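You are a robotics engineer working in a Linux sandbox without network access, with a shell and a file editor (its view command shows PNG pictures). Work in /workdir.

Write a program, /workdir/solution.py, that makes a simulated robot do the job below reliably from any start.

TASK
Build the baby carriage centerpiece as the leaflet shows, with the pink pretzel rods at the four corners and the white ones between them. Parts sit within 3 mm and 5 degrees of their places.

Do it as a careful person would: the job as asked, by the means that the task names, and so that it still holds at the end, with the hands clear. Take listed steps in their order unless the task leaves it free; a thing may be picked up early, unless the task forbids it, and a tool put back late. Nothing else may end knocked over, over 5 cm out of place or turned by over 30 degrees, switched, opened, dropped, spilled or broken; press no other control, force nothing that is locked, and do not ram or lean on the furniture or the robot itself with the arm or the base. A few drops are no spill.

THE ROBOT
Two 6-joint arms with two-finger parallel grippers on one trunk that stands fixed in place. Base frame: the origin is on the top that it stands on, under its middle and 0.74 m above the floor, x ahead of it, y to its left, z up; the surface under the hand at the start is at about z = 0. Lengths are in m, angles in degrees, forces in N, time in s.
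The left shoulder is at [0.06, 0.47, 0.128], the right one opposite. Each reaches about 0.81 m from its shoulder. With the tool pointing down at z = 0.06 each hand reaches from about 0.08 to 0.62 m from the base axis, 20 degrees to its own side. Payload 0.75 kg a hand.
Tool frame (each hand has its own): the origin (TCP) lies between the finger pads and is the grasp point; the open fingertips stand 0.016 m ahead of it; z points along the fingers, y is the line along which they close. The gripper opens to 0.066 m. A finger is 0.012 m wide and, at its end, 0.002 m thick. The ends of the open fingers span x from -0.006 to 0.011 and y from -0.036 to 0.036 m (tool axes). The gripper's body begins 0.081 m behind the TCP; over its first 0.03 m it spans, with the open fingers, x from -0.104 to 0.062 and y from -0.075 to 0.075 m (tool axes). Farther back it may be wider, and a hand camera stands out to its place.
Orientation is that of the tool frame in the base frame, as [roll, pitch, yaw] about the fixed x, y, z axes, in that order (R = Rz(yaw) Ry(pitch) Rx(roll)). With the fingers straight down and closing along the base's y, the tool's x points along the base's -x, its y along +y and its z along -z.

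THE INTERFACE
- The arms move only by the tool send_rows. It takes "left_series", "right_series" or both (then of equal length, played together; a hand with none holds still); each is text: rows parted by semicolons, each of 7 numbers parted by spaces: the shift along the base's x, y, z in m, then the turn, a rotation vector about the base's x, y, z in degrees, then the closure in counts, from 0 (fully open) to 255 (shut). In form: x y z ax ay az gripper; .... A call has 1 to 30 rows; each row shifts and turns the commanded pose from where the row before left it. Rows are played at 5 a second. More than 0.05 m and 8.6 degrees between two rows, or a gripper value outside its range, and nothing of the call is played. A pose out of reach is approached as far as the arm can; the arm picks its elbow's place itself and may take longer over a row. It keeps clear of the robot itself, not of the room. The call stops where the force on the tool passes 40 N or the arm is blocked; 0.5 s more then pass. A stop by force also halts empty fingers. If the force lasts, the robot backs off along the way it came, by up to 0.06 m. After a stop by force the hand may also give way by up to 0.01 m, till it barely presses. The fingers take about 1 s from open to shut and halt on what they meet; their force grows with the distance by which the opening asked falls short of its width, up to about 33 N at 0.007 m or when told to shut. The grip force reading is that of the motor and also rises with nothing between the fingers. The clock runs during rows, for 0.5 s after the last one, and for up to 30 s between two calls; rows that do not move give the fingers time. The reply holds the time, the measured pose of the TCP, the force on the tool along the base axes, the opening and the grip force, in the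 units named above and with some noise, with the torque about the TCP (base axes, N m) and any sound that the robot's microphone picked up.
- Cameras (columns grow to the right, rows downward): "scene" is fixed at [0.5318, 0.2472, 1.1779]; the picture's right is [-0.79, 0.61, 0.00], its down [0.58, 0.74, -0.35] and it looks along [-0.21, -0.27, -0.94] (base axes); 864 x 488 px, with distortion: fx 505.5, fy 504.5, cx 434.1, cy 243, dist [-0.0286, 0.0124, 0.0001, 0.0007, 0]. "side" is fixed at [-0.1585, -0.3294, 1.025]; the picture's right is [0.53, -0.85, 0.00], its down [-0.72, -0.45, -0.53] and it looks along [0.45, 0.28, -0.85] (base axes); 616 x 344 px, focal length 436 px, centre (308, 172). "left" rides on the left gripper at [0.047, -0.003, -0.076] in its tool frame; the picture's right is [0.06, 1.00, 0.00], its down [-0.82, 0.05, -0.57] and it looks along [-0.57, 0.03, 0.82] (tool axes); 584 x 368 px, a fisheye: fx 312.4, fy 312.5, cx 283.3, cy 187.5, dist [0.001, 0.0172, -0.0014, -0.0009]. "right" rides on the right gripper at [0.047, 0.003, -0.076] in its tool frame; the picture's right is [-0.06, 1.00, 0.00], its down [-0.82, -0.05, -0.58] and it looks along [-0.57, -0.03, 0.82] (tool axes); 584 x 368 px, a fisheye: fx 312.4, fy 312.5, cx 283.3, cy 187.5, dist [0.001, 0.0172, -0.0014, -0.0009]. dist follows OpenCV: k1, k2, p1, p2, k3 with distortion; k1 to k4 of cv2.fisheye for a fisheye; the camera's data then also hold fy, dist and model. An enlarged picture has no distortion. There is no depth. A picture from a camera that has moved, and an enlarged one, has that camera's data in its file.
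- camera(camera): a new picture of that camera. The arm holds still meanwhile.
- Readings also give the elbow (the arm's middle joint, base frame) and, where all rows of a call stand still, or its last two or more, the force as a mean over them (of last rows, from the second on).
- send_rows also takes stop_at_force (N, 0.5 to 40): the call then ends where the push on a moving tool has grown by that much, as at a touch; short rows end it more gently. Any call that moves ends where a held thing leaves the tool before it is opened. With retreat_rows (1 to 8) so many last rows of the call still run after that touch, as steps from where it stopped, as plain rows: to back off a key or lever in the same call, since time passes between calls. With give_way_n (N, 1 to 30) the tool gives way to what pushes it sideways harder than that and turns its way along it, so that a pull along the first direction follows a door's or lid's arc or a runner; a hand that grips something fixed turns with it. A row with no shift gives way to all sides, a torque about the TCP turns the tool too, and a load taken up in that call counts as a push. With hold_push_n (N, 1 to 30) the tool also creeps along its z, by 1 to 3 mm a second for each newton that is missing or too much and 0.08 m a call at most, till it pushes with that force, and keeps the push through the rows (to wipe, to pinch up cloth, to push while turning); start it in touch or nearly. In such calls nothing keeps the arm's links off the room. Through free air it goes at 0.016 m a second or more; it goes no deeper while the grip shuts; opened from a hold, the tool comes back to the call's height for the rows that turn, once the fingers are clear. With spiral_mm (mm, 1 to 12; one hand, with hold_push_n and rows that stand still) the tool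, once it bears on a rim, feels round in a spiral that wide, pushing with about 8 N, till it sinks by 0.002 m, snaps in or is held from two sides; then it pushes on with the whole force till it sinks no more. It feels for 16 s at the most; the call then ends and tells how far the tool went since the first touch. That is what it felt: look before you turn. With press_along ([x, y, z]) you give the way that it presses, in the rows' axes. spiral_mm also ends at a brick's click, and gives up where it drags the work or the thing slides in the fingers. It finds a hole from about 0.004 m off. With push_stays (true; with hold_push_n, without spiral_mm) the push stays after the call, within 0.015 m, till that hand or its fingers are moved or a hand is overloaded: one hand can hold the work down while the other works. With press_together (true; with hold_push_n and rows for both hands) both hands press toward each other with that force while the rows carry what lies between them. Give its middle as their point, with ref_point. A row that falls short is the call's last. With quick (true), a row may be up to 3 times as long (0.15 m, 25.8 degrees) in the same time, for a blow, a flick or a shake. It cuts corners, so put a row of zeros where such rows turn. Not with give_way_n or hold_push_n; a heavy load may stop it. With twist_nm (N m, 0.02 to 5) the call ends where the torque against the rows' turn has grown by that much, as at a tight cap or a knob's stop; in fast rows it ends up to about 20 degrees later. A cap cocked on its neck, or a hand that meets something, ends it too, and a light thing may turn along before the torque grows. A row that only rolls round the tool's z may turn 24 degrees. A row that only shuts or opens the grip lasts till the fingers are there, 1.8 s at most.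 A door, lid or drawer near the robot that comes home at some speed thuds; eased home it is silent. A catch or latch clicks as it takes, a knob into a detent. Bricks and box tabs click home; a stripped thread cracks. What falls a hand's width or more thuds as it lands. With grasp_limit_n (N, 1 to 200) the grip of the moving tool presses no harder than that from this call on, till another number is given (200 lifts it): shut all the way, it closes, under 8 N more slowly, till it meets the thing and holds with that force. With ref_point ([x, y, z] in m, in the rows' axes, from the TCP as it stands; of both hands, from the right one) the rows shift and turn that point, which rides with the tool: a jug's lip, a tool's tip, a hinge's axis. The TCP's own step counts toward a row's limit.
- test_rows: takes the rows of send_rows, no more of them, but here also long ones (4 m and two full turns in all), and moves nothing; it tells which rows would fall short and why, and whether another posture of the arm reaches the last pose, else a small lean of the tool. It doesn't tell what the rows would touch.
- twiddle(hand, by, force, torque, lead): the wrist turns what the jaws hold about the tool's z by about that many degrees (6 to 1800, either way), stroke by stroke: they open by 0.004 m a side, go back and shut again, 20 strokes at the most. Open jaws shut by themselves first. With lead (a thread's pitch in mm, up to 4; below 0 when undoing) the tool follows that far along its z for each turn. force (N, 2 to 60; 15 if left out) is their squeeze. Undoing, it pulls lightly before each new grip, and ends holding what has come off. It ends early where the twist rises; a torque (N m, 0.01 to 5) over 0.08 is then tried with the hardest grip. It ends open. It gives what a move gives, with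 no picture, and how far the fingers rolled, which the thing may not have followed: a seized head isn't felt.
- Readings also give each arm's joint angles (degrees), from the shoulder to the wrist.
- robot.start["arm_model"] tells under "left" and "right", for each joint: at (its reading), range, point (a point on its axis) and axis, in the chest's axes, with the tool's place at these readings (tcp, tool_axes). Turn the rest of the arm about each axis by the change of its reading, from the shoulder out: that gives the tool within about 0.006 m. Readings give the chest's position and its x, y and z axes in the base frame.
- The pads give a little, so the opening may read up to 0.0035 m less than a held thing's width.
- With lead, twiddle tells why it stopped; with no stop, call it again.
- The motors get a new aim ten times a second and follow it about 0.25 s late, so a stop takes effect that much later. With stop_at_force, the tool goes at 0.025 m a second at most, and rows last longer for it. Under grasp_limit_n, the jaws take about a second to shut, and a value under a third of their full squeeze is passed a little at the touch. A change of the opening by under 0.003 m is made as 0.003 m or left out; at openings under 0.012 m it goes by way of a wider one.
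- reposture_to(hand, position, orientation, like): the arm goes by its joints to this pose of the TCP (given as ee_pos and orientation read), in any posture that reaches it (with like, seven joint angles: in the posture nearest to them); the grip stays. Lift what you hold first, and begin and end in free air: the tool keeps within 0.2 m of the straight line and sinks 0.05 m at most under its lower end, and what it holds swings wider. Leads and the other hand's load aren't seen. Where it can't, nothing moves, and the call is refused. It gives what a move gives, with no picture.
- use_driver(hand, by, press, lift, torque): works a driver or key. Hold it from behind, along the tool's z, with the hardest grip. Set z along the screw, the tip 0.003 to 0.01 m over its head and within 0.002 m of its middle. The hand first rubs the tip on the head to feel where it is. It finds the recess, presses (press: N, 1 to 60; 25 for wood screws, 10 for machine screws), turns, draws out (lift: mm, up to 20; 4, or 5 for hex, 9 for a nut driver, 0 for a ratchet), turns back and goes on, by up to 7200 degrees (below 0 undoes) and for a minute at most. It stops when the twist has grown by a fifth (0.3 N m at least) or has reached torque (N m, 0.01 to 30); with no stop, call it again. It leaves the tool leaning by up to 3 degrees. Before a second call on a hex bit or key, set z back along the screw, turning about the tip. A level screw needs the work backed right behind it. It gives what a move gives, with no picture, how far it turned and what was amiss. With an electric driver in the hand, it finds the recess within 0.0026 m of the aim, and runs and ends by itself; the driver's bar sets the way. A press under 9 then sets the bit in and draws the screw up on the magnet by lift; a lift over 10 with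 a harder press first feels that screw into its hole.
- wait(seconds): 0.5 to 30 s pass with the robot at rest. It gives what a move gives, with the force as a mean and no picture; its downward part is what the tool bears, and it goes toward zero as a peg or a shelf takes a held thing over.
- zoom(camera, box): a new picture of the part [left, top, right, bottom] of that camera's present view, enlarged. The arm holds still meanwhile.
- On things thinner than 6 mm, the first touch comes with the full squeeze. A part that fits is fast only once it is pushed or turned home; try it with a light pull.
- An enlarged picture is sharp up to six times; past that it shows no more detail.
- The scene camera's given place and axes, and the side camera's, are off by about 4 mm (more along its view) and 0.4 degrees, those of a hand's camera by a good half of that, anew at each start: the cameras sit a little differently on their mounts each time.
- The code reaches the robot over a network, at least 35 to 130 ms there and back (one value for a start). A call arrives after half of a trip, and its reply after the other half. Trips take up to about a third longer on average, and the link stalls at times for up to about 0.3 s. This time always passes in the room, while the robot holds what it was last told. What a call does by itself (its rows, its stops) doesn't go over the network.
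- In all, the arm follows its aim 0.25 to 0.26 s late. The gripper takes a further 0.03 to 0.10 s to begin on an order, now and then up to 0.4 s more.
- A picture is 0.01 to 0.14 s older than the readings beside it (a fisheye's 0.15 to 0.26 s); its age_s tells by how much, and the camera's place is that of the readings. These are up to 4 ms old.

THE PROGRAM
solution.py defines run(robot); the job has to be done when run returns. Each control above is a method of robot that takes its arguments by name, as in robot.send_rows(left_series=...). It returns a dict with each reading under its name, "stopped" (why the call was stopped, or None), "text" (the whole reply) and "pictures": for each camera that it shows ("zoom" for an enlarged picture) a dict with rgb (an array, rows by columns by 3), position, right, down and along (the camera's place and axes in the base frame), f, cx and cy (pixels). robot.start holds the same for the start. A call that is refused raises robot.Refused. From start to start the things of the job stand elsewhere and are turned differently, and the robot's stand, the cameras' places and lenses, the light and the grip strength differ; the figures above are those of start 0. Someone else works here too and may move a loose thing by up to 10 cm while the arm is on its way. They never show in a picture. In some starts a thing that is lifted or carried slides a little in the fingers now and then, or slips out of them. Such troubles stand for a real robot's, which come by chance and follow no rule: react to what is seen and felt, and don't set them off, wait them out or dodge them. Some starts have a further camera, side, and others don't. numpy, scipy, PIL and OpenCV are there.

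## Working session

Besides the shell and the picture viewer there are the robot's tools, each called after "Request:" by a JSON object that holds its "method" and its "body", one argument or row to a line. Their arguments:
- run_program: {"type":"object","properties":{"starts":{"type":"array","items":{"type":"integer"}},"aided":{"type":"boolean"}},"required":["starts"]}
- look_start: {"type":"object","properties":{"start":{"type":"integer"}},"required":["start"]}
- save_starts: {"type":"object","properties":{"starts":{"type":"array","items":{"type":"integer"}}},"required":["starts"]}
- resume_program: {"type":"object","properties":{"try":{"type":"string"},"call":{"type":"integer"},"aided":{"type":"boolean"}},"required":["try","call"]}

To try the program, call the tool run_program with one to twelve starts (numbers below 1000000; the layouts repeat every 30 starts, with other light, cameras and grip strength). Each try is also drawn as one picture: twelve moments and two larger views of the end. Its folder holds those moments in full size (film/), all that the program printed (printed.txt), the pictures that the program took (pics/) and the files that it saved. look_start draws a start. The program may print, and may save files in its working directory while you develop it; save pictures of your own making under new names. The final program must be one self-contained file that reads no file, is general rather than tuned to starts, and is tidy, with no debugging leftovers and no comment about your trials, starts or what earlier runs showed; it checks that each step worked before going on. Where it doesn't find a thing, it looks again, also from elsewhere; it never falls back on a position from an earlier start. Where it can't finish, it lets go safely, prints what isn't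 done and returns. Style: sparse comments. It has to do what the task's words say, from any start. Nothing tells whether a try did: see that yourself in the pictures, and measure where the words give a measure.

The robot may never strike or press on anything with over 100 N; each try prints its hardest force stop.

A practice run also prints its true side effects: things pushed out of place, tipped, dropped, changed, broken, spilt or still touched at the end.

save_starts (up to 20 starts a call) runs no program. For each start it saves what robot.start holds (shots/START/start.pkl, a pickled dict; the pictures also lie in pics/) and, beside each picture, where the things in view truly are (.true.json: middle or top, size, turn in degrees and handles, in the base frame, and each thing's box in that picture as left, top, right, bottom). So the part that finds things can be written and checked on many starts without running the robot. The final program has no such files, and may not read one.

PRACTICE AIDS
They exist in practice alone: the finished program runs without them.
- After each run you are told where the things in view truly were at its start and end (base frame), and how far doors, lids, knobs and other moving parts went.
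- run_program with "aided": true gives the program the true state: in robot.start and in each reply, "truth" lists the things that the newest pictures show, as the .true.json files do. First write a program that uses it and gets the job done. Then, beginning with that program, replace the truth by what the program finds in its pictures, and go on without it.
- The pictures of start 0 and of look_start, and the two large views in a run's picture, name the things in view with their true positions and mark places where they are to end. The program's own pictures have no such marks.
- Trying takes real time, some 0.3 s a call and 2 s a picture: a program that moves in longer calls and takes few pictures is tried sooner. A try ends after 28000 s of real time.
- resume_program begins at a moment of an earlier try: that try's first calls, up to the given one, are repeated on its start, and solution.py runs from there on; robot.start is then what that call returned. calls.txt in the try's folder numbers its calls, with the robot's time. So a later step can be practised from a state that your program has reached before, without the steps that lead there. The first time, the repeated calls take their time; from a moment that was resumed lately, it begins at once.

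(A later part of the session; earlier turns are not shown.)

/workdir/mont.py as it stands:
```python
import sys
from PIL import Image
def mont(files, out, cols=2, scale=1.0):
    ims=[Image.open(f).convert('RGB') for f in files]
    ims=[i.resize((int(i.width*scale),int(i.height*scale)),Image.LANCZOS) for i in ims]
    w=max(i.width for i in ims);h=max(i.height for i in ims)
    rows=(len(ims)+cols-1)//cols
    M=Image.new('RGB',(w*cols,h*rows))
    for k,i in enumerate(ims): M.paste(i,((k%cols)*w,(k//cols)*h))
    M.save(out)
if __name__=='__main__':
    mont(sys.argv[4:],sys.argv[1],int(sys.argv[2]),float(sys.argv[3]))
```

```bash
cd /workdir; ls runs/*; cat runs/003*/printed.txt
```

```text
runs/002_start0:
calls.txt
film
film.png
pics
printed.txt
solution.py

runs/003_start0:
calls.txt
film
film.png
log.pkl
pics
printed.txt
solution.py
/workdir/runs/003_start0 ['.link', 'solution.py', 'printed.txt', 'pics'] ['Refused', 'start']
[0 0 0 0 0 0 0] 1.2 [0.3035, -0.2882, 0.3297] [-179.8, -0.2, -179.8] [36.8, -7.3, 0.0, 78.6, 0.0, 109.1, 36.5] [-0.4, -0.9, 0.6] [] 0.81
clock: 1.2
left_ee_pos: [0.3004, 0.4708, 0.3257]
left_orientation: [179.9, -0.3, 180.0]
left_wrist_force: [-0.8, -0.6, 0.3]
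left_mean force: [-0.57, 0.3, -0.41]
left_moment: [-0.03, 0.11, -0.02]
left_gripper_width: 0.0659
left_grip_force: 0.1
left_joint angles: [-0.1, -19.3, 0.0, 90.9, -0.1, 108.8, -0.2]
left_elbow: [0.017, 0.4699, 0.4311]
right_ee_pos: [0.3035, -0.2882, 0.3297]
right_orientation: [-179.8, -0.2, -179.8]
right_wrist_force: [-0.4, -0.9, 0.6]
right_mean force: [0.04, -0.29, 0.18]
right_moment: [-0.07, 0.19, 0.05]
right_gripper_width: 0.0659
right_grip_force: 0.2
right_joint angles: [36.8, -7.3, 0.0, 78.6, 0.0, 109.1, 36.5]
right_elbow: [0.0771, -0.457, 0.4329]
right joints allow a turn about the tool's z of: [130.0, -210.0]
chest position: [-0.0, 0.0001, 0.128]
chest axes: [[1.0, 0.0, 0.0], [0.0, 1.0, 0.0], [0.0, 0.0, 1.0]]
dict_keys(['stopped', 'text', 'clock', 'left_ee_pos', 'left_orientation', 'left_wrist_force', 'left_mean force', 'left_moment', 'left_gripper_width', 'left_grip_force', 'left_joint angles', 'left_elbow', 'right_ee_pos', 'right_orientation', 'right_wrist_force', 'right_mean force', 'right_moment', 'right_gripper_width', 'right_grip_force', 'right_joint angles', 'right_elbow', "right joints allow a turn about the tool's z of", 'chest position', 'chest axes', 'pictures'])
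[0.  0.2 0.  0.  0.  0.  0. ] 3.9 [0.3039, -0.0876, 0.3277] [179.6, 0.7, -179.7] [57.6, 31.3, 0.0, 23.3, -0.3, 124.7, 57.0] [-10.2, -17.5, -19.7] [] 1.79
[0 0 0 0 0 0 0] 5.0 [0.3049, -0.0854, 0.329] [179.0, 1.1, -179.7] [57.6, 31.8, 0.0, 22.0, -0.4, 124.7, 57.1] [-10.0, -16.7, -19.3] [] 0.76
[ 0.    0.   -0.08  0.    0.    0.    0.  ] 7.2 [0.304, -0.0848, 0.2346] [-178.0, -1.0, -179.4] [57.7, 22.1, 0.0, 58.1, -0.2, 102.0, 57.1] [11.3, 18.3, 7.4] [] 2.07
[0 0 0 0 0 0 0] 8.4 [0.3039, -0.085, 0.2345] [-178.0, -1.0, -179.4] [57.7, 22.0, 0.0, 58.3, -0.2, 101.9, 57.1] [10.3, 17.7, 7.8] [] 0.8
[0.002 0.    0.    0.    0.    0.    0.   ] 9.2 [0.3045, -0.0854, 0.2345] [-178.0, -1.0, -179.5] [57.7, 22.0, 0.0, 58.3, -0.2, 101.9, 57.1] [6.0, 11.0, 2.6] [] 0.61
[0.002 0.    0.    0.    0.    0.    0.   ] 10.0 [0.3061, -0.0867, 0.2346] [-178.1, -1.0, -179.7] [57.4, 22.0, 0.0, 58.3, -0.2, 101.9, 57.0] [0.6, 2.6, -4.3] [] 0.57
[0.002 0.    0.    0.    0.    0.    0.   ] 10.8 [0.3078, -0.0875, 0.2349] [-178.1, -1.0, -179.7] [57.1, 22.0, 0.0, 58.3, -0.2, 101.9, 56.8] [-1.5, -2.6, -5.2] [] 0.57
[0.002 0.    0.    0.    0.    0.    0.   ] 11.5 [0.3098, -0.0873, 0.2381] [-178.5, -0.7, -179.7] [57.0, 22.0, 0.0, 57.7, -0.2, 102.0, 56.6] [-2.4, -2.9, -6.5] [] 0.97
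[-0.002  0.     0.     0.     0.     0.     0.   ] 12.3 [0.3101, -0.0875, 0.2383] [-178.5, -0.7, -179.7] [56.9, 21.9, 0.0, 57.7, -0.2, 102.0, 56.5] [4.5, 6.9, 3.2] [] 0.55
[-0.002  0.     0.     0.     0.     0.     0.   ] 13.1 [0.3098, -0.0872, 0.2382] [-178.6, -0.7, -179.7] [57.0, 21.9, 0.0, 57.7, -0.2, 101.9, 56.6] [9.0, 12.8, 6.5] [] 0.55
[-0.002  0.     0.     0.     0.     0.     0.   ] 14.0 [0.3081, -0.0866, 0.2378] [-178.5, -0.7, -179.7] [57.2, 21.9, 0.0, 57.8, -0.2, 101.9, 56.8] [9.7, 14.6, 7.4] [] 0.65
[-0.002  0.     0.     0.     0.     0.     0.   ] 14.8 [0.3062, -0.0859, 0.2371] [-178.4, -0.8, -179.7] [57.4, 21.9, 0.0, 58.0, -0.2, 101.9, 57.1] [10.3, 14.8, 6.7] [] 0.58
[-0.002  0.     0.     0.     0.     0.     0.   ] 15.6 [0.3044, -0.0858, 0.2348] [-178.1, -1.0, -179.7] [57.6, 21.9, 0.0, 58.5, -0.2, 101.8, 57.2] [10.8, 16.3, 7.0] [] 0.56
[-0.002  0.     0.     0.     0.     0.     0.   ] 16.4 [0.303, -0.086, 0.2335] [-178.0, -1.0, -179.7] [57.8, 21.7, 0.0, 59.1, -0.2, 101.5, 57.4] [11.8, 18.0, 7.0] [] 0.58
[-0.002  0.     0.     0.     0.     0.     0.   ] 17.1 [0.3004, -0.0856, 0.2337] [-178.1, -1.0, -179.8] [58.1, 21.4, 0.0, 59.4, -0.2, 101.3, 57.7] [11.5, 17.6, 7.8] [] 1.0
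[-0.002  0.     0.     0.     0.     0.     0.   ] 17.9 [0.2985, -0.0863, 0.2341] [-178.1, -1.0, -179.8] [58.2, 21.0, 0.0, 60.0, -0.2, 101.1, 57.9] [11.4, 17.7, 7.0] [] 0.55
[0.002 0.    0.    0.    0.    0.    0.   ] 18.7 [0.298, -0.0863, 0.2344] [-178.1, -0.9, -179.8] [58.3, 20.9, 0.0, 60.1, -0.2, 101.1, 58.0] [3.5, 5.0, -3.1] [] 0.57
[0.002 0.    0.    0.    0.    0.    0.   ] 19.5 [0.2987, -0.0866, 0.2351] [-178.2, -0.9, -179.7] [58.2, 20.9, 0.0, 60.0, -0.2, 101.1, 57.9] [-2.8, -3.2, -6.9] [] 0.57
[0.002 0.    0.    0.    0.    0.    0.   ] 20.3 [0.3003, -0.0868, 0.237] [-178.4, -0.8, -179.7] [58.0, 20.9, 0.0, 59.7, -0.2, 101.2, 57.6] [-3.5, -4.2, -8.1] [] 0.57
[0.002 0.    0.    0.    0.    0.    0.   ] 21.0 [0.3023, -0.0873, 0.2403] [-178.7, -0.6, -179.7] [57.7, 20.8, 0.0, 59.1, -0.2, 101.5, 57.4] [-5.2, -7.6, -7.8] [] 0.57
[0.    0.002 0.    0.    0.    0.    0.   ] 21.8 [0.3023, -0.087, 0.2424] [-179.0, -0.5, -179.7] [57.7, 20.8, 0.0, 58.7, -0.1, 101.7, 57.4] [-5.4, -9.7, -7.3] [] 0.57
[0.    0.002 0.    0.    0.    0.    0.   ] 22.6 [0.3028, -0.0861, 0.2452] [-179.3, -0.2, -179.7] [57.7, 20.8, 0.0, 58.1, -0.1, 101.9, 57.4] [-7.3, -12.2, -8.8] [] 1.03
[0.    0.002 0.    0.    0.    0.    0.   ] 23.4 [0.3028, -0.0852, 0.249] [-179.7, 0.0, -179.7] [57.8, 20.8, 0.0, 57.3, -0.1, 102.1, 57.4] [-8.9, -15.1, -9.7] [] 0.59
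[0.    0.002 0.    0.    0.    0.    0.   ] 24.3 [0.3033, -0.0822, 0.249] [-179.7, 0.0, -179.7] [58.0, 21.5, 0.0, 56.3, -0.1, 102.5, 57.6] [-8.4, -14.1, -9.1] [] 0.67
[ 0.    -0.002  0.     0.     0.     0.     0.   ] 25.1 [0.3035, -0.0819, 0.2489] [-179.7, 0.0, -179.7] [58.0, 21.6, 0.0, 56.1, -0.1, 102.6, 57.6] [3.8, 5.6, 6.6] [] 0.62
[ 0.    -0.002  0.     0.     0.     0.     0.   ] 25.8 [0.3031, -0.0826, 0.2467] [-179.4, -0.2, -179.7] [58.0, 21.6, 0.0, 56.5, -0.1, 102.5, 57.6] [4.4, 8.1, 6.4] [] 0.6
[ 0.    -0.002  0.     0.     0.     0.     0.   ] 26.6 [0.3028, -0.0838, 0.2407] [-178.7, -0.6, -179.7] [57.9, 21.6, 0.0, 57.7, -0.1, 102.1, 57.5] [7.1, 12.2, 7.1] [] 0.6
[ 0.    -0.002  0.     0.     0.     0.     0.   ] 27.5 [0.3027, -0.085, 0.2382] [-178.4, -0.8, -179.7] [57.8, 21.6, 0.0, 58.2, -0.1, 101.9, 57.5] [7.2, 13.2, 6.0] [] 0.66
[ 0.    -0.002  0.     0.     0.     0.     0.   ] 28.3 [0.3038, -0.0864, 0.237] [-178.2, -0.9, -179.7] [57.6, 21.6, 0.0, 58.5, -0.1, 101.9, 57.3] [9.9, 16.2, 6.9] [] 1.07
[ 0.    -0.002  0.     0.     0.     0.     0.   ] 29.1 [0.3032, -0.0877, 0.2352] [-178.0, -1.1, -179.7] [57.6, 21.4, 0.0, 59.1, -0.1, 101.7, 57.2] [11.3, 18.2, 8.1] [] 0.57
[ 0.    -0.002  0.     0.     0.     0.     0.   ] 29.9 [0.3039, -0.0897, 0.2357] [-178.1, -1.0, -179.7] [57.4, 21.0, 0.0, 59.7, -0.1, 101.4, 57.0] [11.1, 17.7, 7.8] [] 0.58
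[ 0.    -0.002  0.     0.     0.     0.     0.   ] 30.6 [0.3039, -0.0924, 0.2351] [-178.1, -1.0, -179.7] [57.2, 20.5, 0.0, 60.7, -0.1, 101.0, 56.8] [10.0, 17.7, 7.4] [] 0.58
[0.    0.002 0.    0.    0.    0.    0.   ] 31.4 [0.3039, -0.0925, 0.2352] [-178.1, -1.0, -179.7] [57.2, 20.4, 0.0, 60.7, -0.1, 101.0, 56.8] [2.5, 3.0, -1.0] [] 0.6
[0.    0.002 0.    0.    0.    0.    0.   ] 32.2 [0.3042, -0.0919, 0.2367] [-178.3, -0.9, -179.7] [57.2, 20.4, 0.0, 60.5, -0.1, 101.0, 56.8] [-3.6, -4.6, -5.9] [] 0.59
[0.    0.002 0.    0.    0.    0.    0.   ] 33.0 [0.3043, -0.0908, 0.2407] [-178.8, -0.6, -179.7] [57.3, 20.4, 0.0, 59.7, -0.1, 101.3, 56.9] [-4.3, -7.1, -7.4] [] 0.61
[0.    0.002 0.    0.    0.    0.    0.   ] 33.8 [0.3036, -0.0891, 0.2443] [-179.2, -0.3, -179.7] [57.5, 20.3, 0.0, 59.0, -0.1, 101.5, 57.1] [-7.2, -12.0, -8.4] [] 0.99
[0.    0.    0.002 0.    0.    0.    0.   ] 34.5 [0.303, -0.0898, 0.2454] [-179.1, -0.4, -179.7] [57.5, 20.3, 0.0, 58.8, -0.1, 101.9, 57.1] [-7.3, -10.4, -7.9] [] 0.57
[0.    0.    0.002 0.    0.    0.    0.   ] 35.3 [0.3032, -0.0897, 0.2494] [-179.3, -0.3, -179.7] [57.5, 20.3, 0.0, 58.0, -0.1, 102.4, 57.1] [-5.8, -11.9, -8.7] [] 0.56
[0.    0.    0.002 0.    0.    0.    0.   ] 36.1 [0.3031, -0.0898, 0.2521] [-179.4, -0.2, -179.7] [57.5, 20.3, 0.0, 57.5, -0.1, 102.8, 57.1] [-7.1, -12.2, -8.7] [] 0.55
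[0.    0.    0.002 0.    0.    0.    0.   ] 36.9 [0.3028, -0.09, 0.2545] [-179.5, -0.2, -179.7] [57.5, 20.3, 0.0, 57.0, -0.1, 103.2, 57.1] [-7.6, -13.4, -9.8] [] 0.58
[ 0.     0.    -0.002  0.     0.     0.     0.   ] 37.7 [0.303, -0.0896, 0.2547] [-179.6, -0.1, -179.7] [57.5, 20.4, 0.0, 57.0, -0.1, 103.1, 57.1] [-0.7, -3.4, 0.3] [] 0.56
[ 0.     0.    -0.002  0.     0.     0.     0.   ] 38.5 [0.3036, -0.0883, 0.2543] [-179.9, 0.1, -179.7] [57.5, 20.4, 0.0, 57.0, -0.1, 102.7, 57.1] [1.9, 2.6, 5.9] [] 0.59
[ 0.     0.    -0.002  0.     0.     0.     0.   ] 39.2 [0.3036, -0.0883, 0.2511] [-179.7, 0.0, -179.7] [57.5, 20.4, 0.0, 57.6, -0.1, 102.3, 57.1] [4.1, 5.2, 5.7] [] 1.06
[ 0.     0.    -0.002  0.     0.     0.     0.   ] 40.0 [0.3036, -0.0881, 0.2475] [-179.5, -0.1, -179.6] [57.5, 20.4, 0.0, 58.3, -0.1, 101.8, 57.1] [4.2, 5.7, 6.4] [] 0.56
[ 0.     0.    -0.002  0.     0.     0.     0.   ] 40.8 [0.3038, -0.0877, 0.2452] [-179.5, -0.2, -179.7] [57.5, 20.4, 0.0, 58.7, -0.1, 101.4, 57.1] [5.6, 7.3, 7.2] [] 0.58
[ 0.     0.    -0.002  0.     0.     0.     0.   ] 41.7 [0.3039, -0.0876, 0.2424] [-179.4, -0.2, -179.7] [57.5, 20.4, 0.0, 59.3, -0.1, 100.9, 57.1] [5.1, 6.8, 7.2] [] 0.66
[ 0.     0.    -0.002  0.     0.     0.     0.   ] 42.5 [0.3035, -0.0878, 0.2385] [-179.2, -0.4, -179.7] [57.5, 20.4, 0.0, 60.0, -0.1, 100.5, 57.1] [5.7, 9.5, 7.1] [] 0.58
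[ 0.     0.    -0.002  0.     0.     0.     0.   ] 43.2 [0.3035, -0.0877, 0.2355] [-179.0, -0.4, -179.7] [57.6, 20.4, 0.0, 60.6, -0.1, 100.1, 57.2] [7.1, 9.9, 5.9] [] 0.57
[0.    0.    0.002 0.    0.    0.    0.   ] 44.0 [0.3033, -0.0878, 0.2354] [-179.0, -0.5, -179.7] [57.6, 20.4, 0.0, 60.6, -0.1, 100.1, 57.2] [-0.4, -0.9, -3.4] [] 0.57
[0.    0.    0.002 0.    0.    0.    0.   ] 44.8 [0.303, -0.0887, 0.2357] [-178.8, -0.6, -179.7] [57.6, 20.4, 0.0, 60.6, -0.1, 100.3, 57.2] [-1.7, -4.4, -4.8] [] 1.07
[0.    0.    0.002 0.    0.    0.    0.   ] 45.6 [0.3028, -0.0889, 0.2382] [-178.9, -0.6, -179.7] [57.6, 20.4, 0.0, 60.1, -0.1, 100.8, 57.2] [-4.6, -8.6, -7.5] [] 0.58
[0.    0.    0.002 0.    0.    0.    0.   ] 46.4 [0.303, -0.0887, 0.2427] [-179.1, -0.4, -179.7] [57.6, 20.4, 0.0, 59.3, -0.1, 101.3, 57.2] [-5.9, -9.9, -7.8] [] 0.58
[0. 0. 0. 1. 0. 0. 0.] 47.2 [0.303, -0.0863, 0.2427] [-179.7, -0.3, -179.6] [57.6, 20.4, 0.0, 59.3, 0.2, 100.7, 57.2] [6.2, 10.6, 6.7] [] 0.59
[0. 0. 0. 1. 0. 0. 0.] 48.0 [0.3039, -0.0849, 0.2354] [179.7, -0.9, -179.6] [57.3, 20.4, 0.0, 60.6, 0.9, 99.3, 57.0] [9.1, 16.3, 7.0] [] 0.65
[0. 0. 0. 1. 0. 0. 0.] 48.7 [0.3039, -0.0842, 0.2343] [179.3, -0.8, -179.7] [57.2, 20.2, 0.0, 61.2, 1.1, 98.5, 57.1] [10.7, 17.4, 6.6] [] 0.62
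[ 0.  0.  0. -1.  0.  0.  0.] 49.5 [0.3028, -0.0861, 0.2348] [179.6, -1.1, -179.7] [57.2, 20.0, 0.0, 61.4, 1.2, 98.9, 57.0] [-2.4, -2.7, -7.6] [] 0.6
[ 0.  0.  0. -1.  0.  0.  0.] 50.3 [0.3033, -0.0875, 0.2382] [179.9, -0.7, -179.7] [57.2, 20.0, 0.0, 60.8, 0.7, 99.7, 57.0] [-3.1, -6.1, -8.3] [] 1.06
[ 0.  0.  0. -1.  0.  0.  0.] 51.1 [0.3028, -0.0894, 0.2454] [-179.7, -0.5, -179.6] [57.4, 19.9, 0.0, 59.4, 0.3, 101.2, 57.0] [-6.6, -11.7, -8.4] [] 0.6
[ 0.  0.  0. -1.  0.  0.  0.] 51.9 [0.3029, -0.0901, 0.2489] [-179.1, -0.1, -179.6] [57.6, 20.3, 0.0, 58.2, -0.4, 102.4, 57.1] [-9.1, -15.0, -9.4] [] 0.63
[ 0.  0.  0. -1.  0.  0.  0.] 52.6 [0.3024, -0.0905, 0.2487] [-177.9, -0.2, -179.9] [57.9, 21.0, 0.0, 57.2, -1.0, 103.7, 57.5] [-8.3, -15.2, -8.5] [] 0.65
[ 0.  0.  0. -1.  0.  0.  0.] 53.4 [0.3025, -0.0899, 0.2489] [-176.9, -0.3, -180.0] [58.1, 22.0, 0.0, 55.6, -1.4, 105.2, 57.7] [-9.1, -15.7, -9.2] [] 0.59
[0. 0. 0. 1. 0. 0. 0.] 54.2 [0.303, -0.0876, 0.2469] [-177.4, -0.1, -179.9] [58.1, 22.0, 0.0, 55.9, -1.3, 104.3, 57.7] [4.5, 7.9, 6.6] [] 0.58
[0. 0. 0. 1. 0. 0. 0.] 55.0 [0.3032, -0.0856, 0.2411] [-177.7, -0.3, -179.8] [58.1, 22.0, 0.0, 57.0, -1.0, 103.1, 57.6] [7.8, 13.3, 7.1] [] 0.57
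[0. 0. 0. 1. 0. 0. 0.] 55.8 [0.3036, -0.0847, 0.2353] [-178.0, -0.8, -179.8] [57.8, 22.0, 0.0, 58.1, -0.3, 102.0, 57.6] [10.1, 17.0, 6.9] [] 1.12
[0. 0. 0. 0. 1. 0. 0.] 56.6 [0.3028, -0.0857, 0.2361] [-178.1, -1.6, -179.8] [57.5, 22.0, 0.0, 58.1, 0.4, 102.4, 57.4] [-2.9, -3.9, -6.7] [] 0.63
[0. 0. 0. 0. 1. 0. 0.] 57.3 [0.3035, -0.0867, 0.2375] [-178.5, -2.3, -179.8] [57.1, 22.0, 0.0, 57.8, 1.1, 102.7, 57.1] [-2.7, -2.9, -6.3] [] 0.63
[0. 0. 0. 0. 1. 0. 0.] 58.1 [0.3024, -0.0886, 0.2406] [-178.7, -3.4, -179.8] [56.6, 22.0, 0.0, 57.2, 2.3, 103.7, 56.8] [-6.0, -7.7, -8.2] [] 0.68
[ 0.  0.  0.  0. -1.  0.  0.] 58.9 [0.3039, -0.0873, 0.2407] [-178.9, -2.8, -179.8] [56.7, 22.0, 0.0, 57.2, 1.8, 103.3, 56.8] [5.5, 7.8, 4.9] [] 0.6
[ 0.  0.  0.  0. -1.  0.  0.] 59.7 [0.305, -0.0866, 0.2367] [-178.6, -2.0, -179.8] [57.0, 22.0, 0.0, 58.0, 1.0, 102.3, 56.9] [11.0, 16.1, 7.3] [] 0.61
[ 0.  0.  0.  0. -1.  0.  0.] 60.5 [0.3054, -0.086, 0.2343] [-178.3, -1.2, -179.7] [57.4, 22.0, 0.0, 58.4, 0.2, 101.7, 57.0] [11.8, 17.6, 7.1] [] 0.59
[ 0.  0.  0.  0. -1.  0.  0.] 61.2 [0.3048, -0.0851, 0.2336] [-178.1, -0.4, -179.6] [57.8, 21.7, 0.0, 58.9, -0.6, 101.2, 57.3] [11.6, 17.1, 7.9] [] 1.05
[ 0.  0.  0.  0. -1.  0.  0.] 62.0 [0.3045, -0.0853, 0.2348] [-178.3, 0.6, -179.6] [58.2, 21.1, 0.0, 59.7, -1.4, 100.3, 57.5] [11.7, 17.5, 7.7] [] 0.65
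[ 0.  0.  0.  0. -1.  0.  0.] 62.8 [0.3048, -0.0852, 0.2346] [-178.0, 1.8, -179.6] [58.6, 20.8, 0.0, 60.2, -2.5, 99.7, 57.8] [10.2, 14.4, 5.6] [] 0.61
[0. 0. 0. 0. 1. 0. 0.] 63.6 [0.303, -0.0859, 0.2344] [-178.0, 1.0, -179.6] [58.5, 20.8, 0.0, 60.3, -1.9, 100.1, 57.8] [-2.4, -2.6, -7.9] [] 0.59
[0. 0. 0. 0. 1. 0. 0.] 64.4 [0.3026, -0.0868, 0.2384] [-178.4, 0.4, -179.7] [58.2, 20.7, 0.0, 59.5, -1.1, 100.9, 57.6] [-4.2, -5.0, -7.2] [] 0.79
[0. 0. 0. 0. 1. 0. 0.] 65.2 [0.3023, -0.0874, 0.2414] [-178.8, -0.3, -179.7] [57.8, 20.7, 0.0, 59.0, -0.4, 101.5, 57.4] [-6.4, -9.9, -8.7] [] 0.57
[0. 0. 0. 0. 0. 1. 0.] 66.0 [0.3018, -0.0879, 0.2419] [-178.8, -0.6, -179.0] [57.7, 20.7, 0.0, 58.9, -0.1, 101.7, 56.6] [-1.7, -3.0, -2.9] [] 0.67
[0. 0. 0. 0. 0. 1. 0.] 66.8 [0.3021, -0.0879, 0.2418] [-178.8, -0.5, -177.9] [57.7, 20.7, 0.0, 58.9, -0.2, 101.6, 55.5] [-3.9, -6.3, -5.5] [] 1.06
[0. 0. 0. 0. 0. 1. 0.] 67.6 [0.3021, -0.0878, 0.2419] [-179.0, -0.7, -176.9] [57.7, 20.7, 0.0, 58.9, 0.0, 101.7, 54.5] [-2.8, -3.5, -5.1] [] 0.57
[ 0.  0.  0.  0.  0. -1.  0.] 68.4 [0.3019, -0.088, 0.2421] [-178.9, -0.7, -177.6] [57.7, 20.7, 0.0, 58.8, 0.0, 101.8, 55.2] [-3.3, -5.9, -7.0] [] 0.58
[ 0.  0.  0.  0.  0. -1.  0.] 69.4 [0.3023, -0.0877, 0.2422] [-179.0, -0.6, -178.6] [57.6, 20.7, 0.0, 58.8, 0.0, 101.6, 56.2] [-3.3, -3.8, -5.3] [] 0.73
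[ 0.  0.  0.  0.  0. -1.  0.] 70.2 [0.3023, -0.0877, 0.2425] [-179.0, -0.6, -179.4] [57.6, 20.7, 0.0, 58.8, 0.0, 101.7, 57.0] [-6.0, -9.2, -8.0] [] 0.59
[ 0.  0.  0.  0.  0. -1.  0.] 70.9 [0.3024, -0.0877, 0.2427] [-179.0, -0.6, 179.3] [57.6, 20.7, 0.0, 58.8, 0.0, 101.7, 58.2] [-0.4, -0.5, -1.9] [] 0.62
[ 0.  0.  0.  0.  0. -1.  0.] 71.7 [0.3024, -0.0877, 0.2427] [-179.0, -0.5, 178.6] [57.6, 20.7, 0.0, 58.7, 0.0, 101.7, 59.0] [-0.9, -1.6, -1.6] [] 0.59
[ 0.  0.  0.  0.  0. -1.  0.] 72.5 [0.3024, -0.0877, 0.2428] [-179.0, -0.5, 177.7] [57.6, 20.7, 0.0, 58.7, 0.0, 101.7, 59.9] [-5.7, -10.1, -7.6] [] 1.08
[0. 0. 0. 0. 0. 1. 0.] 73.3 [0.3024, -0.0876, 0.243] [-179.0, -0.5, 177.7] [57.6, 20.7, 0.0, 58.7, 0.0, 101.7, 59.8] [-0.8, -0.7, -1.8] [] 0.61
[0. 0. 0. 0. 0. 1. 0.] 74.1 [0.3025, -0.0876, 0.243] [-179.0, -0.5, 179.0] [57.6, 20.7, 0.0, 58.7, 0.0, 101.7, 58.6] [-1.5, -1.5, -2.0] [] 0.62
[0. 0. 0. 0. 0. 1. 0.] 74.8 [0.3024, -0.0876, 0.2432] [-179.0, -0.5, 179.8] [57.6, 20.7, 0.0, 58.7, 0.0, 101.7, 57.8] [-0.4, -1.4, -2.5] [] 0.59
1.1879746913909912 taken dict_keys(['stopped', 'text', 'taken', 'pictures'])
0.8819341659545898 2.62 times; it has an f, cx and cy of its own dict_keys(['stopped', 'text', '2.62 times; it has an f, cx and cy of its own', 'pictures'])
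right hand would fall short: row 1, 2 (row 1: the arm is stretched; short by 0.429 m and 0.0 degrees; no clear posture reaches the last pose from here)
```

```bash
cd /workdir; mkdir -p src
cat > tmp/kin.py <<'EOF'
import pickle, numpy as np
from scipy.spatial.transform import Rotation as Rot
np.set_printoptions(precision=3,suppress=True,linewidth=200)
st=pickle.load(open('shots/0/start.pkl','rb'))
def rot(ax,a): return Rot.from_rotvec(np.array(ax,float)*a).as_matrix()
# zero-configuration geometry
for s in (0,1,5):
  st=pickle.load(open(f'shots/{s}/start.pkl','rb'))
  for side in('left','right'):
    m=st['arm_model'][side]
    idx=[0,1,3,4,5,6]
    P=np.array(m['point'])[idx];A=np.array(m['axis'])[idx];q=np.radians(m['at'])[idx]
    tcp=np.array(m['tcp']);Rt=np.array(m['tool_axes']).T
    for i in range(6):
        R=rot(A[i]/np.linalg.norm(A[i]),-q[i])
        P[i+1:]=(P[i+1:]-P[i])@R.T+P[i];A[i+1:]=A[i+1:]@R.T;tcp=R@(tcp-P[i])+P[i];Rt=R@Rt
    print(side,'P',np.round(P*1000,1).tolist(),'\n  A',np.round(A,2).tolist(),tcp*1000,np.round(Rt,3).tolist())
EOF
python3 tmp/kin.py
```

```text
left P [[60.0, 470.0, -48.0], [60.0, 470.0, 0.0], [119.6, 470.0, 300.1], [119.7, 470.0, 500.1], [119.6, 470.0, 600.0], [119.6, 470.0, 704.7]] 
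  A [[0.0, 0.0, -1.0], [-0.0, 1.0, 0.0], [-0.0, 1.0, -0.0], [0.0, 0.0, -1.0], [-0.0, 1.0, 0.0], [0.0, 0.0, -1.0]] [119.449 470.027 799.726] [[1.0, 0.001, -0.001], [-0.001, 1.0, -0.0], [0.001, 0.0, 1.0]]
right P [[60.0, -470.0, -48.0], [60.0, -470.0, 0.0], [119.6, -470.0, 300.1], [119.7, -470.0, 500.1], [119.6, -470.0, 600.0], [119.5, -470.0, 704.8]] 
  A [[0.0, 0.0, 1.0], [-0.0, 1.0, 0.0], [-0.0, 1.0, 0.0], [0.0, -0.0, 1.0], [0.0, 1.0, 0.0], [0.0, -0.0, 1.0]] [ 119.482 -470.052  799.843] [[1.0, -0.001, -0.001], [0.001, 1.0, -0.0], [0.001, 0.0, 1.0]]
left P [[60.0, 470.0, -48.0], [60.0, 470.0, -0.0], [119.5, 470.0, 300.1], [119.5, 470.0, 500.1], [119.5, 470.0, 600.1], [119.5, 470.0, 704.9]] 
  A [[0.0, 0.0, -1.0], [0.0, 1.0, 0.0], [0.0, 1.0, 0.0], [0.0, -0.0, -1.0], [0.0, 1.0, -0.0], [-0.0, -0.0, -1.0]] [119.43  470.047 799.894] [[1.0, 0.001, -0.001], [-0.001, 1.0, 0.0], [0.001, -0.0, 1.0]]
right P [[60.0, -470.0, -48.0], [60.0, -470.0, -0.0], [119.6, -470.1, 300.1], [119.6, -470.0, 500.0], [119.6, -469.9, 600.0], [119.6, -470.0, 704.8]] 
  A [[0.0, 0.0, 1.0], [0.0, 1.0, 0.0], [0.0, 1.0, 0.0], [0.0, 0.0, 1.0], [0.0, 1.0, -0.0], [0.0, -0.0, 1.0]] [ 119.469 -470.02   799.816] [[1.0, -0.001, -0.001], [0.001, 1.0, -0.0], [0.001, 0.0, 1.0]]
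left P [[60.0, 470.0, -48.0], [60.0, 470.0, 0.0], [119.6, 470.0, 300.0], [119.6, 470.0, 500.0], [119.5, 470.1, 600.0], [119.5, 470.0, 704.8]] 
  A [[0.0, 0.0, -1.0], [-0.0, 1.0, 0.0], [-0.0, 1.0, 0.0], [0.0, 0.0, -1.0], [-0.0, 1.0, 0.0], [0.0, 0.0, -1.0]] [119.425 470.054 799.823] [[1.0, 0.001, -0.001], [-0.001, 1.0, -0.0], [0.001, 0.0, 1.0]]
right P [[60.0, -470.0, -48.0], [60.0, -470.0, 0.0], [119.5, -470.0, 300.0], [119.5, -470.0, 500.1], [119.5, -470.0, 600.0], [119.5, -470.0, 704.7]] 
  A [[0.0, 0.0, 1.0], [-0.0, 1.0, 0.0], [-0.0, 1.0, -0.0], [-0.0, 0.0, 1.0], [0.0, 1.0, -0.0], [0.0, 0.0, 1.0]] [ 119.39  -469.931  799.689] [[1.0, -0.001, -0.001], [0.001, 1.0, 0.0], [0.001, -0.0, 1.0]]
```

View /workdir/runs/003_start0/film.png

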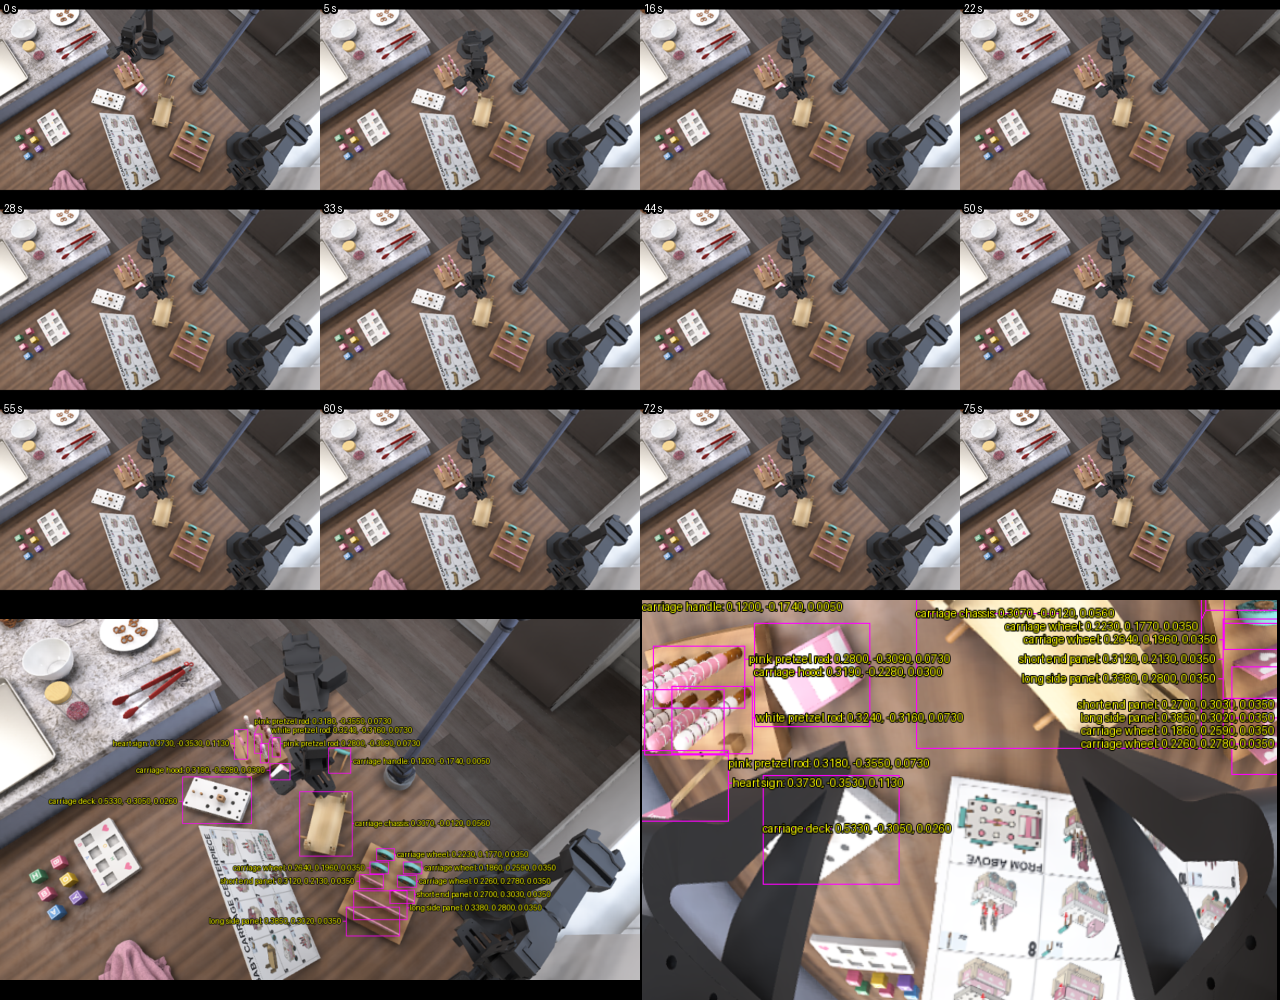

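```bash
cd /workdir; cat > src/a_base.py <<'EOF'
"""Builds the baby carriage centerpiece: model-based vision steers two soft arms through the leaflet's ten steps."""
import cv2
import numpy as np
from scipy import ndimage
from scipy.spatial.transform import Rotation

MM = 0.001
DEG = np.pi / 180
EX, EY, EZ = np.eye(3)


class Failed(Exception):
    pass


# ---------------------------------------------------------------- poses

def unit(v):
    v = np.asarray(v, float)
    return v / np.maximum(np.linalg.norm(v, axis=-1, keepdims=True), 1e-12)


def rot(v):
    return cv2.Rodrigues(np.asarray(v, float))[0]


def rotvec(R):
    return Rotation.from_matrix(R[:3, :3]).as_rotvec()


def pose(p=(0, 0, 0), R=None):
    T = np.eye(4)
    T[:3, 3] = p
    if R is not None:
        T[:3, :3] = R
    return T


def shift(x=0.0, y=0.0, z=0.0):
    return pose((x, y, z))


def turn(axis, angle):
    return pose(R=rot(np.asarray(axis, float) * angle))


def flat(x, y, yaw, z=0.0):
    return pose((x, y, z), rot(EZ * yaw))


def inv(T):
    R = T[:3, :3].T
    return pose(-R @ T[:3, 3], R)


def apply(T, P):
    return np.asarray(P, float) @ T[:3, :3].T + T[:3, 3]


def yaw_of(T):
    return np.arctan2(T[1, 0], T[0, 0])


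def wrap(a, period=2 * np.pi):
    return (a + period / 2) % period - period / 2


def twist(v):
    return pose(v[:3], rot(v[3:]))


def untwist(T):
    return np.r_[T[:3, 3], rotvec(T)]


def gap(A, B):
    return np.linalg.norm(A[:3, 3] - B[:3, 3]), np.linalg.norm(rotvec(inv(A) @ B))


def blend(A, B, s):
    return pose(A[:3, 3] + s * (B[:3, 3] - A[:3, 3]), A[:3, :3] @ rot(s * rotvec(inv(A) @ B)))


def tool_pose(p, along, closing):
    z = unit(along)
    y = unit(np.asarray(closing, float) - z * np.dot(closing, z))
    return pose(p, np.c_[np.cross(y, z), y, z])


# ---------------------------------------------------------------- kinematics

SHOULDER = {'left': np.array([0.06, 0.47, 0.128]), 'right': np.array([0.06, -0.47, 0.128])}
SPIN = {'left': np.array([-1, 1, 1, -1, 1, -1.0]), 'right': np.ones(6)}
ELBOW_X, UPPER, FORE, HAND = 0.0595, 0.3, 0.3, 0.1998
Q_LOW = np.array([-175, -104, 2, -175, -105, -175]) * DEG
Q_HIGH = np.array([175, 70, 178, 175, 126, 175]) * DEG


def chain(side, q):
    """Frames of the six joints and of the tool."""
    steps = (SHOULDER[side], (0, 0, 0), (ELBOW_X, 0, UPPER), (0, 0, 0.2), (0, 0, FORE - 0.2), (0, 0, 0.105))
    T, frames = np.eye(4), []
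    for step, axis, angle in zip(steps, (EZ, EY, EY, EZ, EY, EZ), q):
        T = T @ pose(step, rot(axis * angle))
        frames.append(T)
    return frames + [T @ shift(z=HAND - 0.105)]


def fk(side, q):
    return chain(side, q)[-1]


def jacobian(side, q):
    frames = chain(side, q)
    axes = np.array([f[:3, k] for f, k in zip(frames, (2, 1, 1, 2, 1, 2))])
    arms = frames[-1][:3, 3] - np.array([f[:3, 3] for f in frames[:6]])
    return np.r_[np.cross(axes, arms).T, axes.T]


def ik(side, T, near=None):
    """Elbow-up joint angles for a tool pose, or None if it is out of reach."""
    w = T[:3, 3] - HAND * T[:3, 2] - SHOULDER[side]
    upper, lean = np.hypot(ELBOW_X, UPPER), np.arctan2(ELBOW_X, UPPER)
    c = (w @ w - upper ** 2 - FORE ** 2) / (2 * upper * FORE)
    if abs(c) > 1:
        return None
    bend = np.arccos(c)
    q1 = np.arctan2(w[1], w[0])
    q2 = np.arctan2(np.hypot(w[0], w[1]), w[2]) - np.arctan2(FORE * np.sin(bend), upper + FORE * c) - lean
    q3 = bend + lean
    M = (rot(EZ * q1) @ rot(EY * (q2 + q3))).T @ T[:3, :3]
    q4, q5, q6 = np.arctan2(M[1, 2], M[0, 2]), np.arccos(np.clip(M[2, 2], -1, 1)), np.arctan2(M[2, 1], -M[2, 0])
    q = np.array([q1, q2, q3, q4, q5, q6])
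    if near is None:
        return q
    both = [near + wrap(s - near) for s in (q, np.array([q1, q2, q3, q4 + np.pi, -q5, q6 + np.pi]))]
    return min(both, key=lambda s: np.abs(s - near).sum())
EOF
cat > tmp/hy.py <<'EOF'
import sys; sys.path.insert(0,'src')
from a_base import *
import pickle
import matplotlib; matplotlib.use('Agg')
import matplotlib.pyplot as plt
st=pickle.load(open('shots/0/start.pkl','rb'))
log=pickle.load(open('runs/003_start0/log.pkl','rb'))
def rd(r,s='right'): return pose(r[s+'_ee_pos'],Rotation.from_euler('xyz',r[s+'_orientation'],degrees=True).as_matrix())
T=rd(st)
QC=[];QM=[];QJ=[]
for rows,k,r in log:
    for row in rows:
        T=pose(T[:3,3]+row[:3],rot(np.array(row[3:6])*DEG)@T[:3,:3])
    qc=ik('right',T);qm=ik('right',rd(r));qj=np.array(r['right_joint angles'])[[0,1,3,4,5,6]]
    QC.append(qc/DEG);QM.append(qm/DEG);QJ.append(qj)
QC,QM,QJ=map(np.array,(QC,QM,QJ))
print((QM-QJ).mean(0),(QM-QJ).std(0))
f,a=plt.subplots(2,3,figsize=(15,9))
for j in range(6):
    x=a.flat[j];x.plot(QC[4:,j],QJ[4:,j]-QC[4:,j],'.-');x.set_title(f'j{j+1}');x.grid()
plt.tight_layout();plt.savefig('tmp/a.png',dpi=80)
EOF
python3 tmp/hy.py; pip list 2>/dev/null | head -40
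```

```text
Traceback (most recent call last):
  File "/workdir/tmp/hy.py", line 4, in <module>
    import matplotlib; matplotlib.use('Agg')
    ^^^^^^^^^^^^^^^^^
ModuleNotFoundError: No module named 'matplotlib'
```

```bash
cd /workdir; python3 -c "
import importlib.metadata as m
print([(d.name,d.version) for d in m.distributions()])"; which gcc cc g++; cat > plt.py <<'EOF'
import cv2, numpy as np
COL=[(200,60,0),(0,0,220),(0,150,0),(180,0,180),(0,150,200),(80,80,80)]
def panel(series,title='',w=500,h=330,line=True):
    im=np.full((h,w,3),255,np.uint8)
    X=np.concatenate([np.asarray(s[0],float) for s in series]);Y=np.concatenate([np.asarray(s[1],float) for s in series])
    x0,x1,y0,y1=X.min(),X.max()+1e-9,Y.min(),Y.max()+1e-9
    fx=lambda x:(55+(np.asarray(x)-x0)/(x1-x0)*(w-70)).astype(int); fy=lambda y:(h-25-(np.asarray(y)-y0)/(y1-y0)*(h-50)).astype(int)
    for t in np.linspace(0,1,5):
        x=x0+t*(x1-x0);y=y0+t*(y1-y0)
        cv2.line(im,(int(fx(x)),20),(int(fx(x)),h-22),(220,220,220));cv2.line(im,(55,int(fy(y))),(w-10,int(fy(y))),(220,220,220))
        cv2.putText(im,f'{x:.4g}',(int(fx(x))-20,h-6),0,0.38,(0,0,0));cv2.putText(im,f'{y:.3g}',(2,int(fy(y))+4),0,0.38,(0,0,0))
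    for k,s in enumerate(series):
        p=np.c_[fx(s[0]),fy(s[1])]
        if line: cv2.polylines(im,[p.astype(np.int32)],False,COL[k%6],1,cv2.LINE_AA)
        for a in p: cv2.circle(im,(int(a[0]),int(a[1])),2,COL[k%6],-1)
    cv2.putText(im,title,(60,14),0,0.45,(0,0,0))
    return im
def save(panels,path,cols=3):
    panels=list(panels)
    h=max(p.shape[0] for p in panels);w=max(p.shape[1] for p in panels)
    panels=[cv2.copyMakeBorder(p,0,h-p.shape[0],0,w-p.shape[1],cv2.BORDER_CONSTANT) for p in panels]
    while len(panels)%cols: panels.append(np.zeros_like(panels[0]))
    cv2.imwrite(path,np.vstack([np.hstack(panels[i:i+cols]) for i in range(0,len(panels),cols)]))
EOF
sed -i '/matplotlib/d; /^f,a=/,$d' tmp/hy.py; cat >> tmp/hy.py <<'EOF'
sys.path.insert(0,'.');import plt
plt.save([plt.panel([(QC[4:,j],QJ[4:,j]-QC[4:,j])],f'j{j+1}') for j in range(6)],'tmp/a.png')
EOF
python3 tmp/hy.py
```

```text
[('opencv-python-headless', '4.12.0.88'), ('PyOpenGL', '3.1.10'), ('scipy', '1.16.1'), ('pillow', '12.3.0'), ('fsspec', '2024.12.0'), ('numpy', '2.3.5'), ('absl-py', '2.2.2'), ('glfw', '2.10.0'), ('mujoco', '3.10.0'), ('etils', '1.12.0'), ('typing_extensions', '4.15.0'), ('importlib_resources', '6.4.4'), ('zipp', '3.21.0')]which: no gcc in (/usr/local/sbin:/usr/local/bin:/usr/sbin:/usr/bin:/sbin:/bin)
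which: no cc in (/usr/local/sbin:/usr/local/bin:/usr/sbin:/usr/bin:/sbin:/bin)
which: no g++ in (/usr/local/sbin:/usr/local/bin:/usr/sbin:/usr/bin:/sbin:/bin)
Traceback (most recent call last):
  File "/workdir/tmp/hy.py", line 13, in <module>
    QC.append(qc/DEG);QM.append(qm/DEG);QJ.append(qj)
              ~~^~~~
TypeError: unsupported operand type(s) for /: 'NoneType' and 'float'
```

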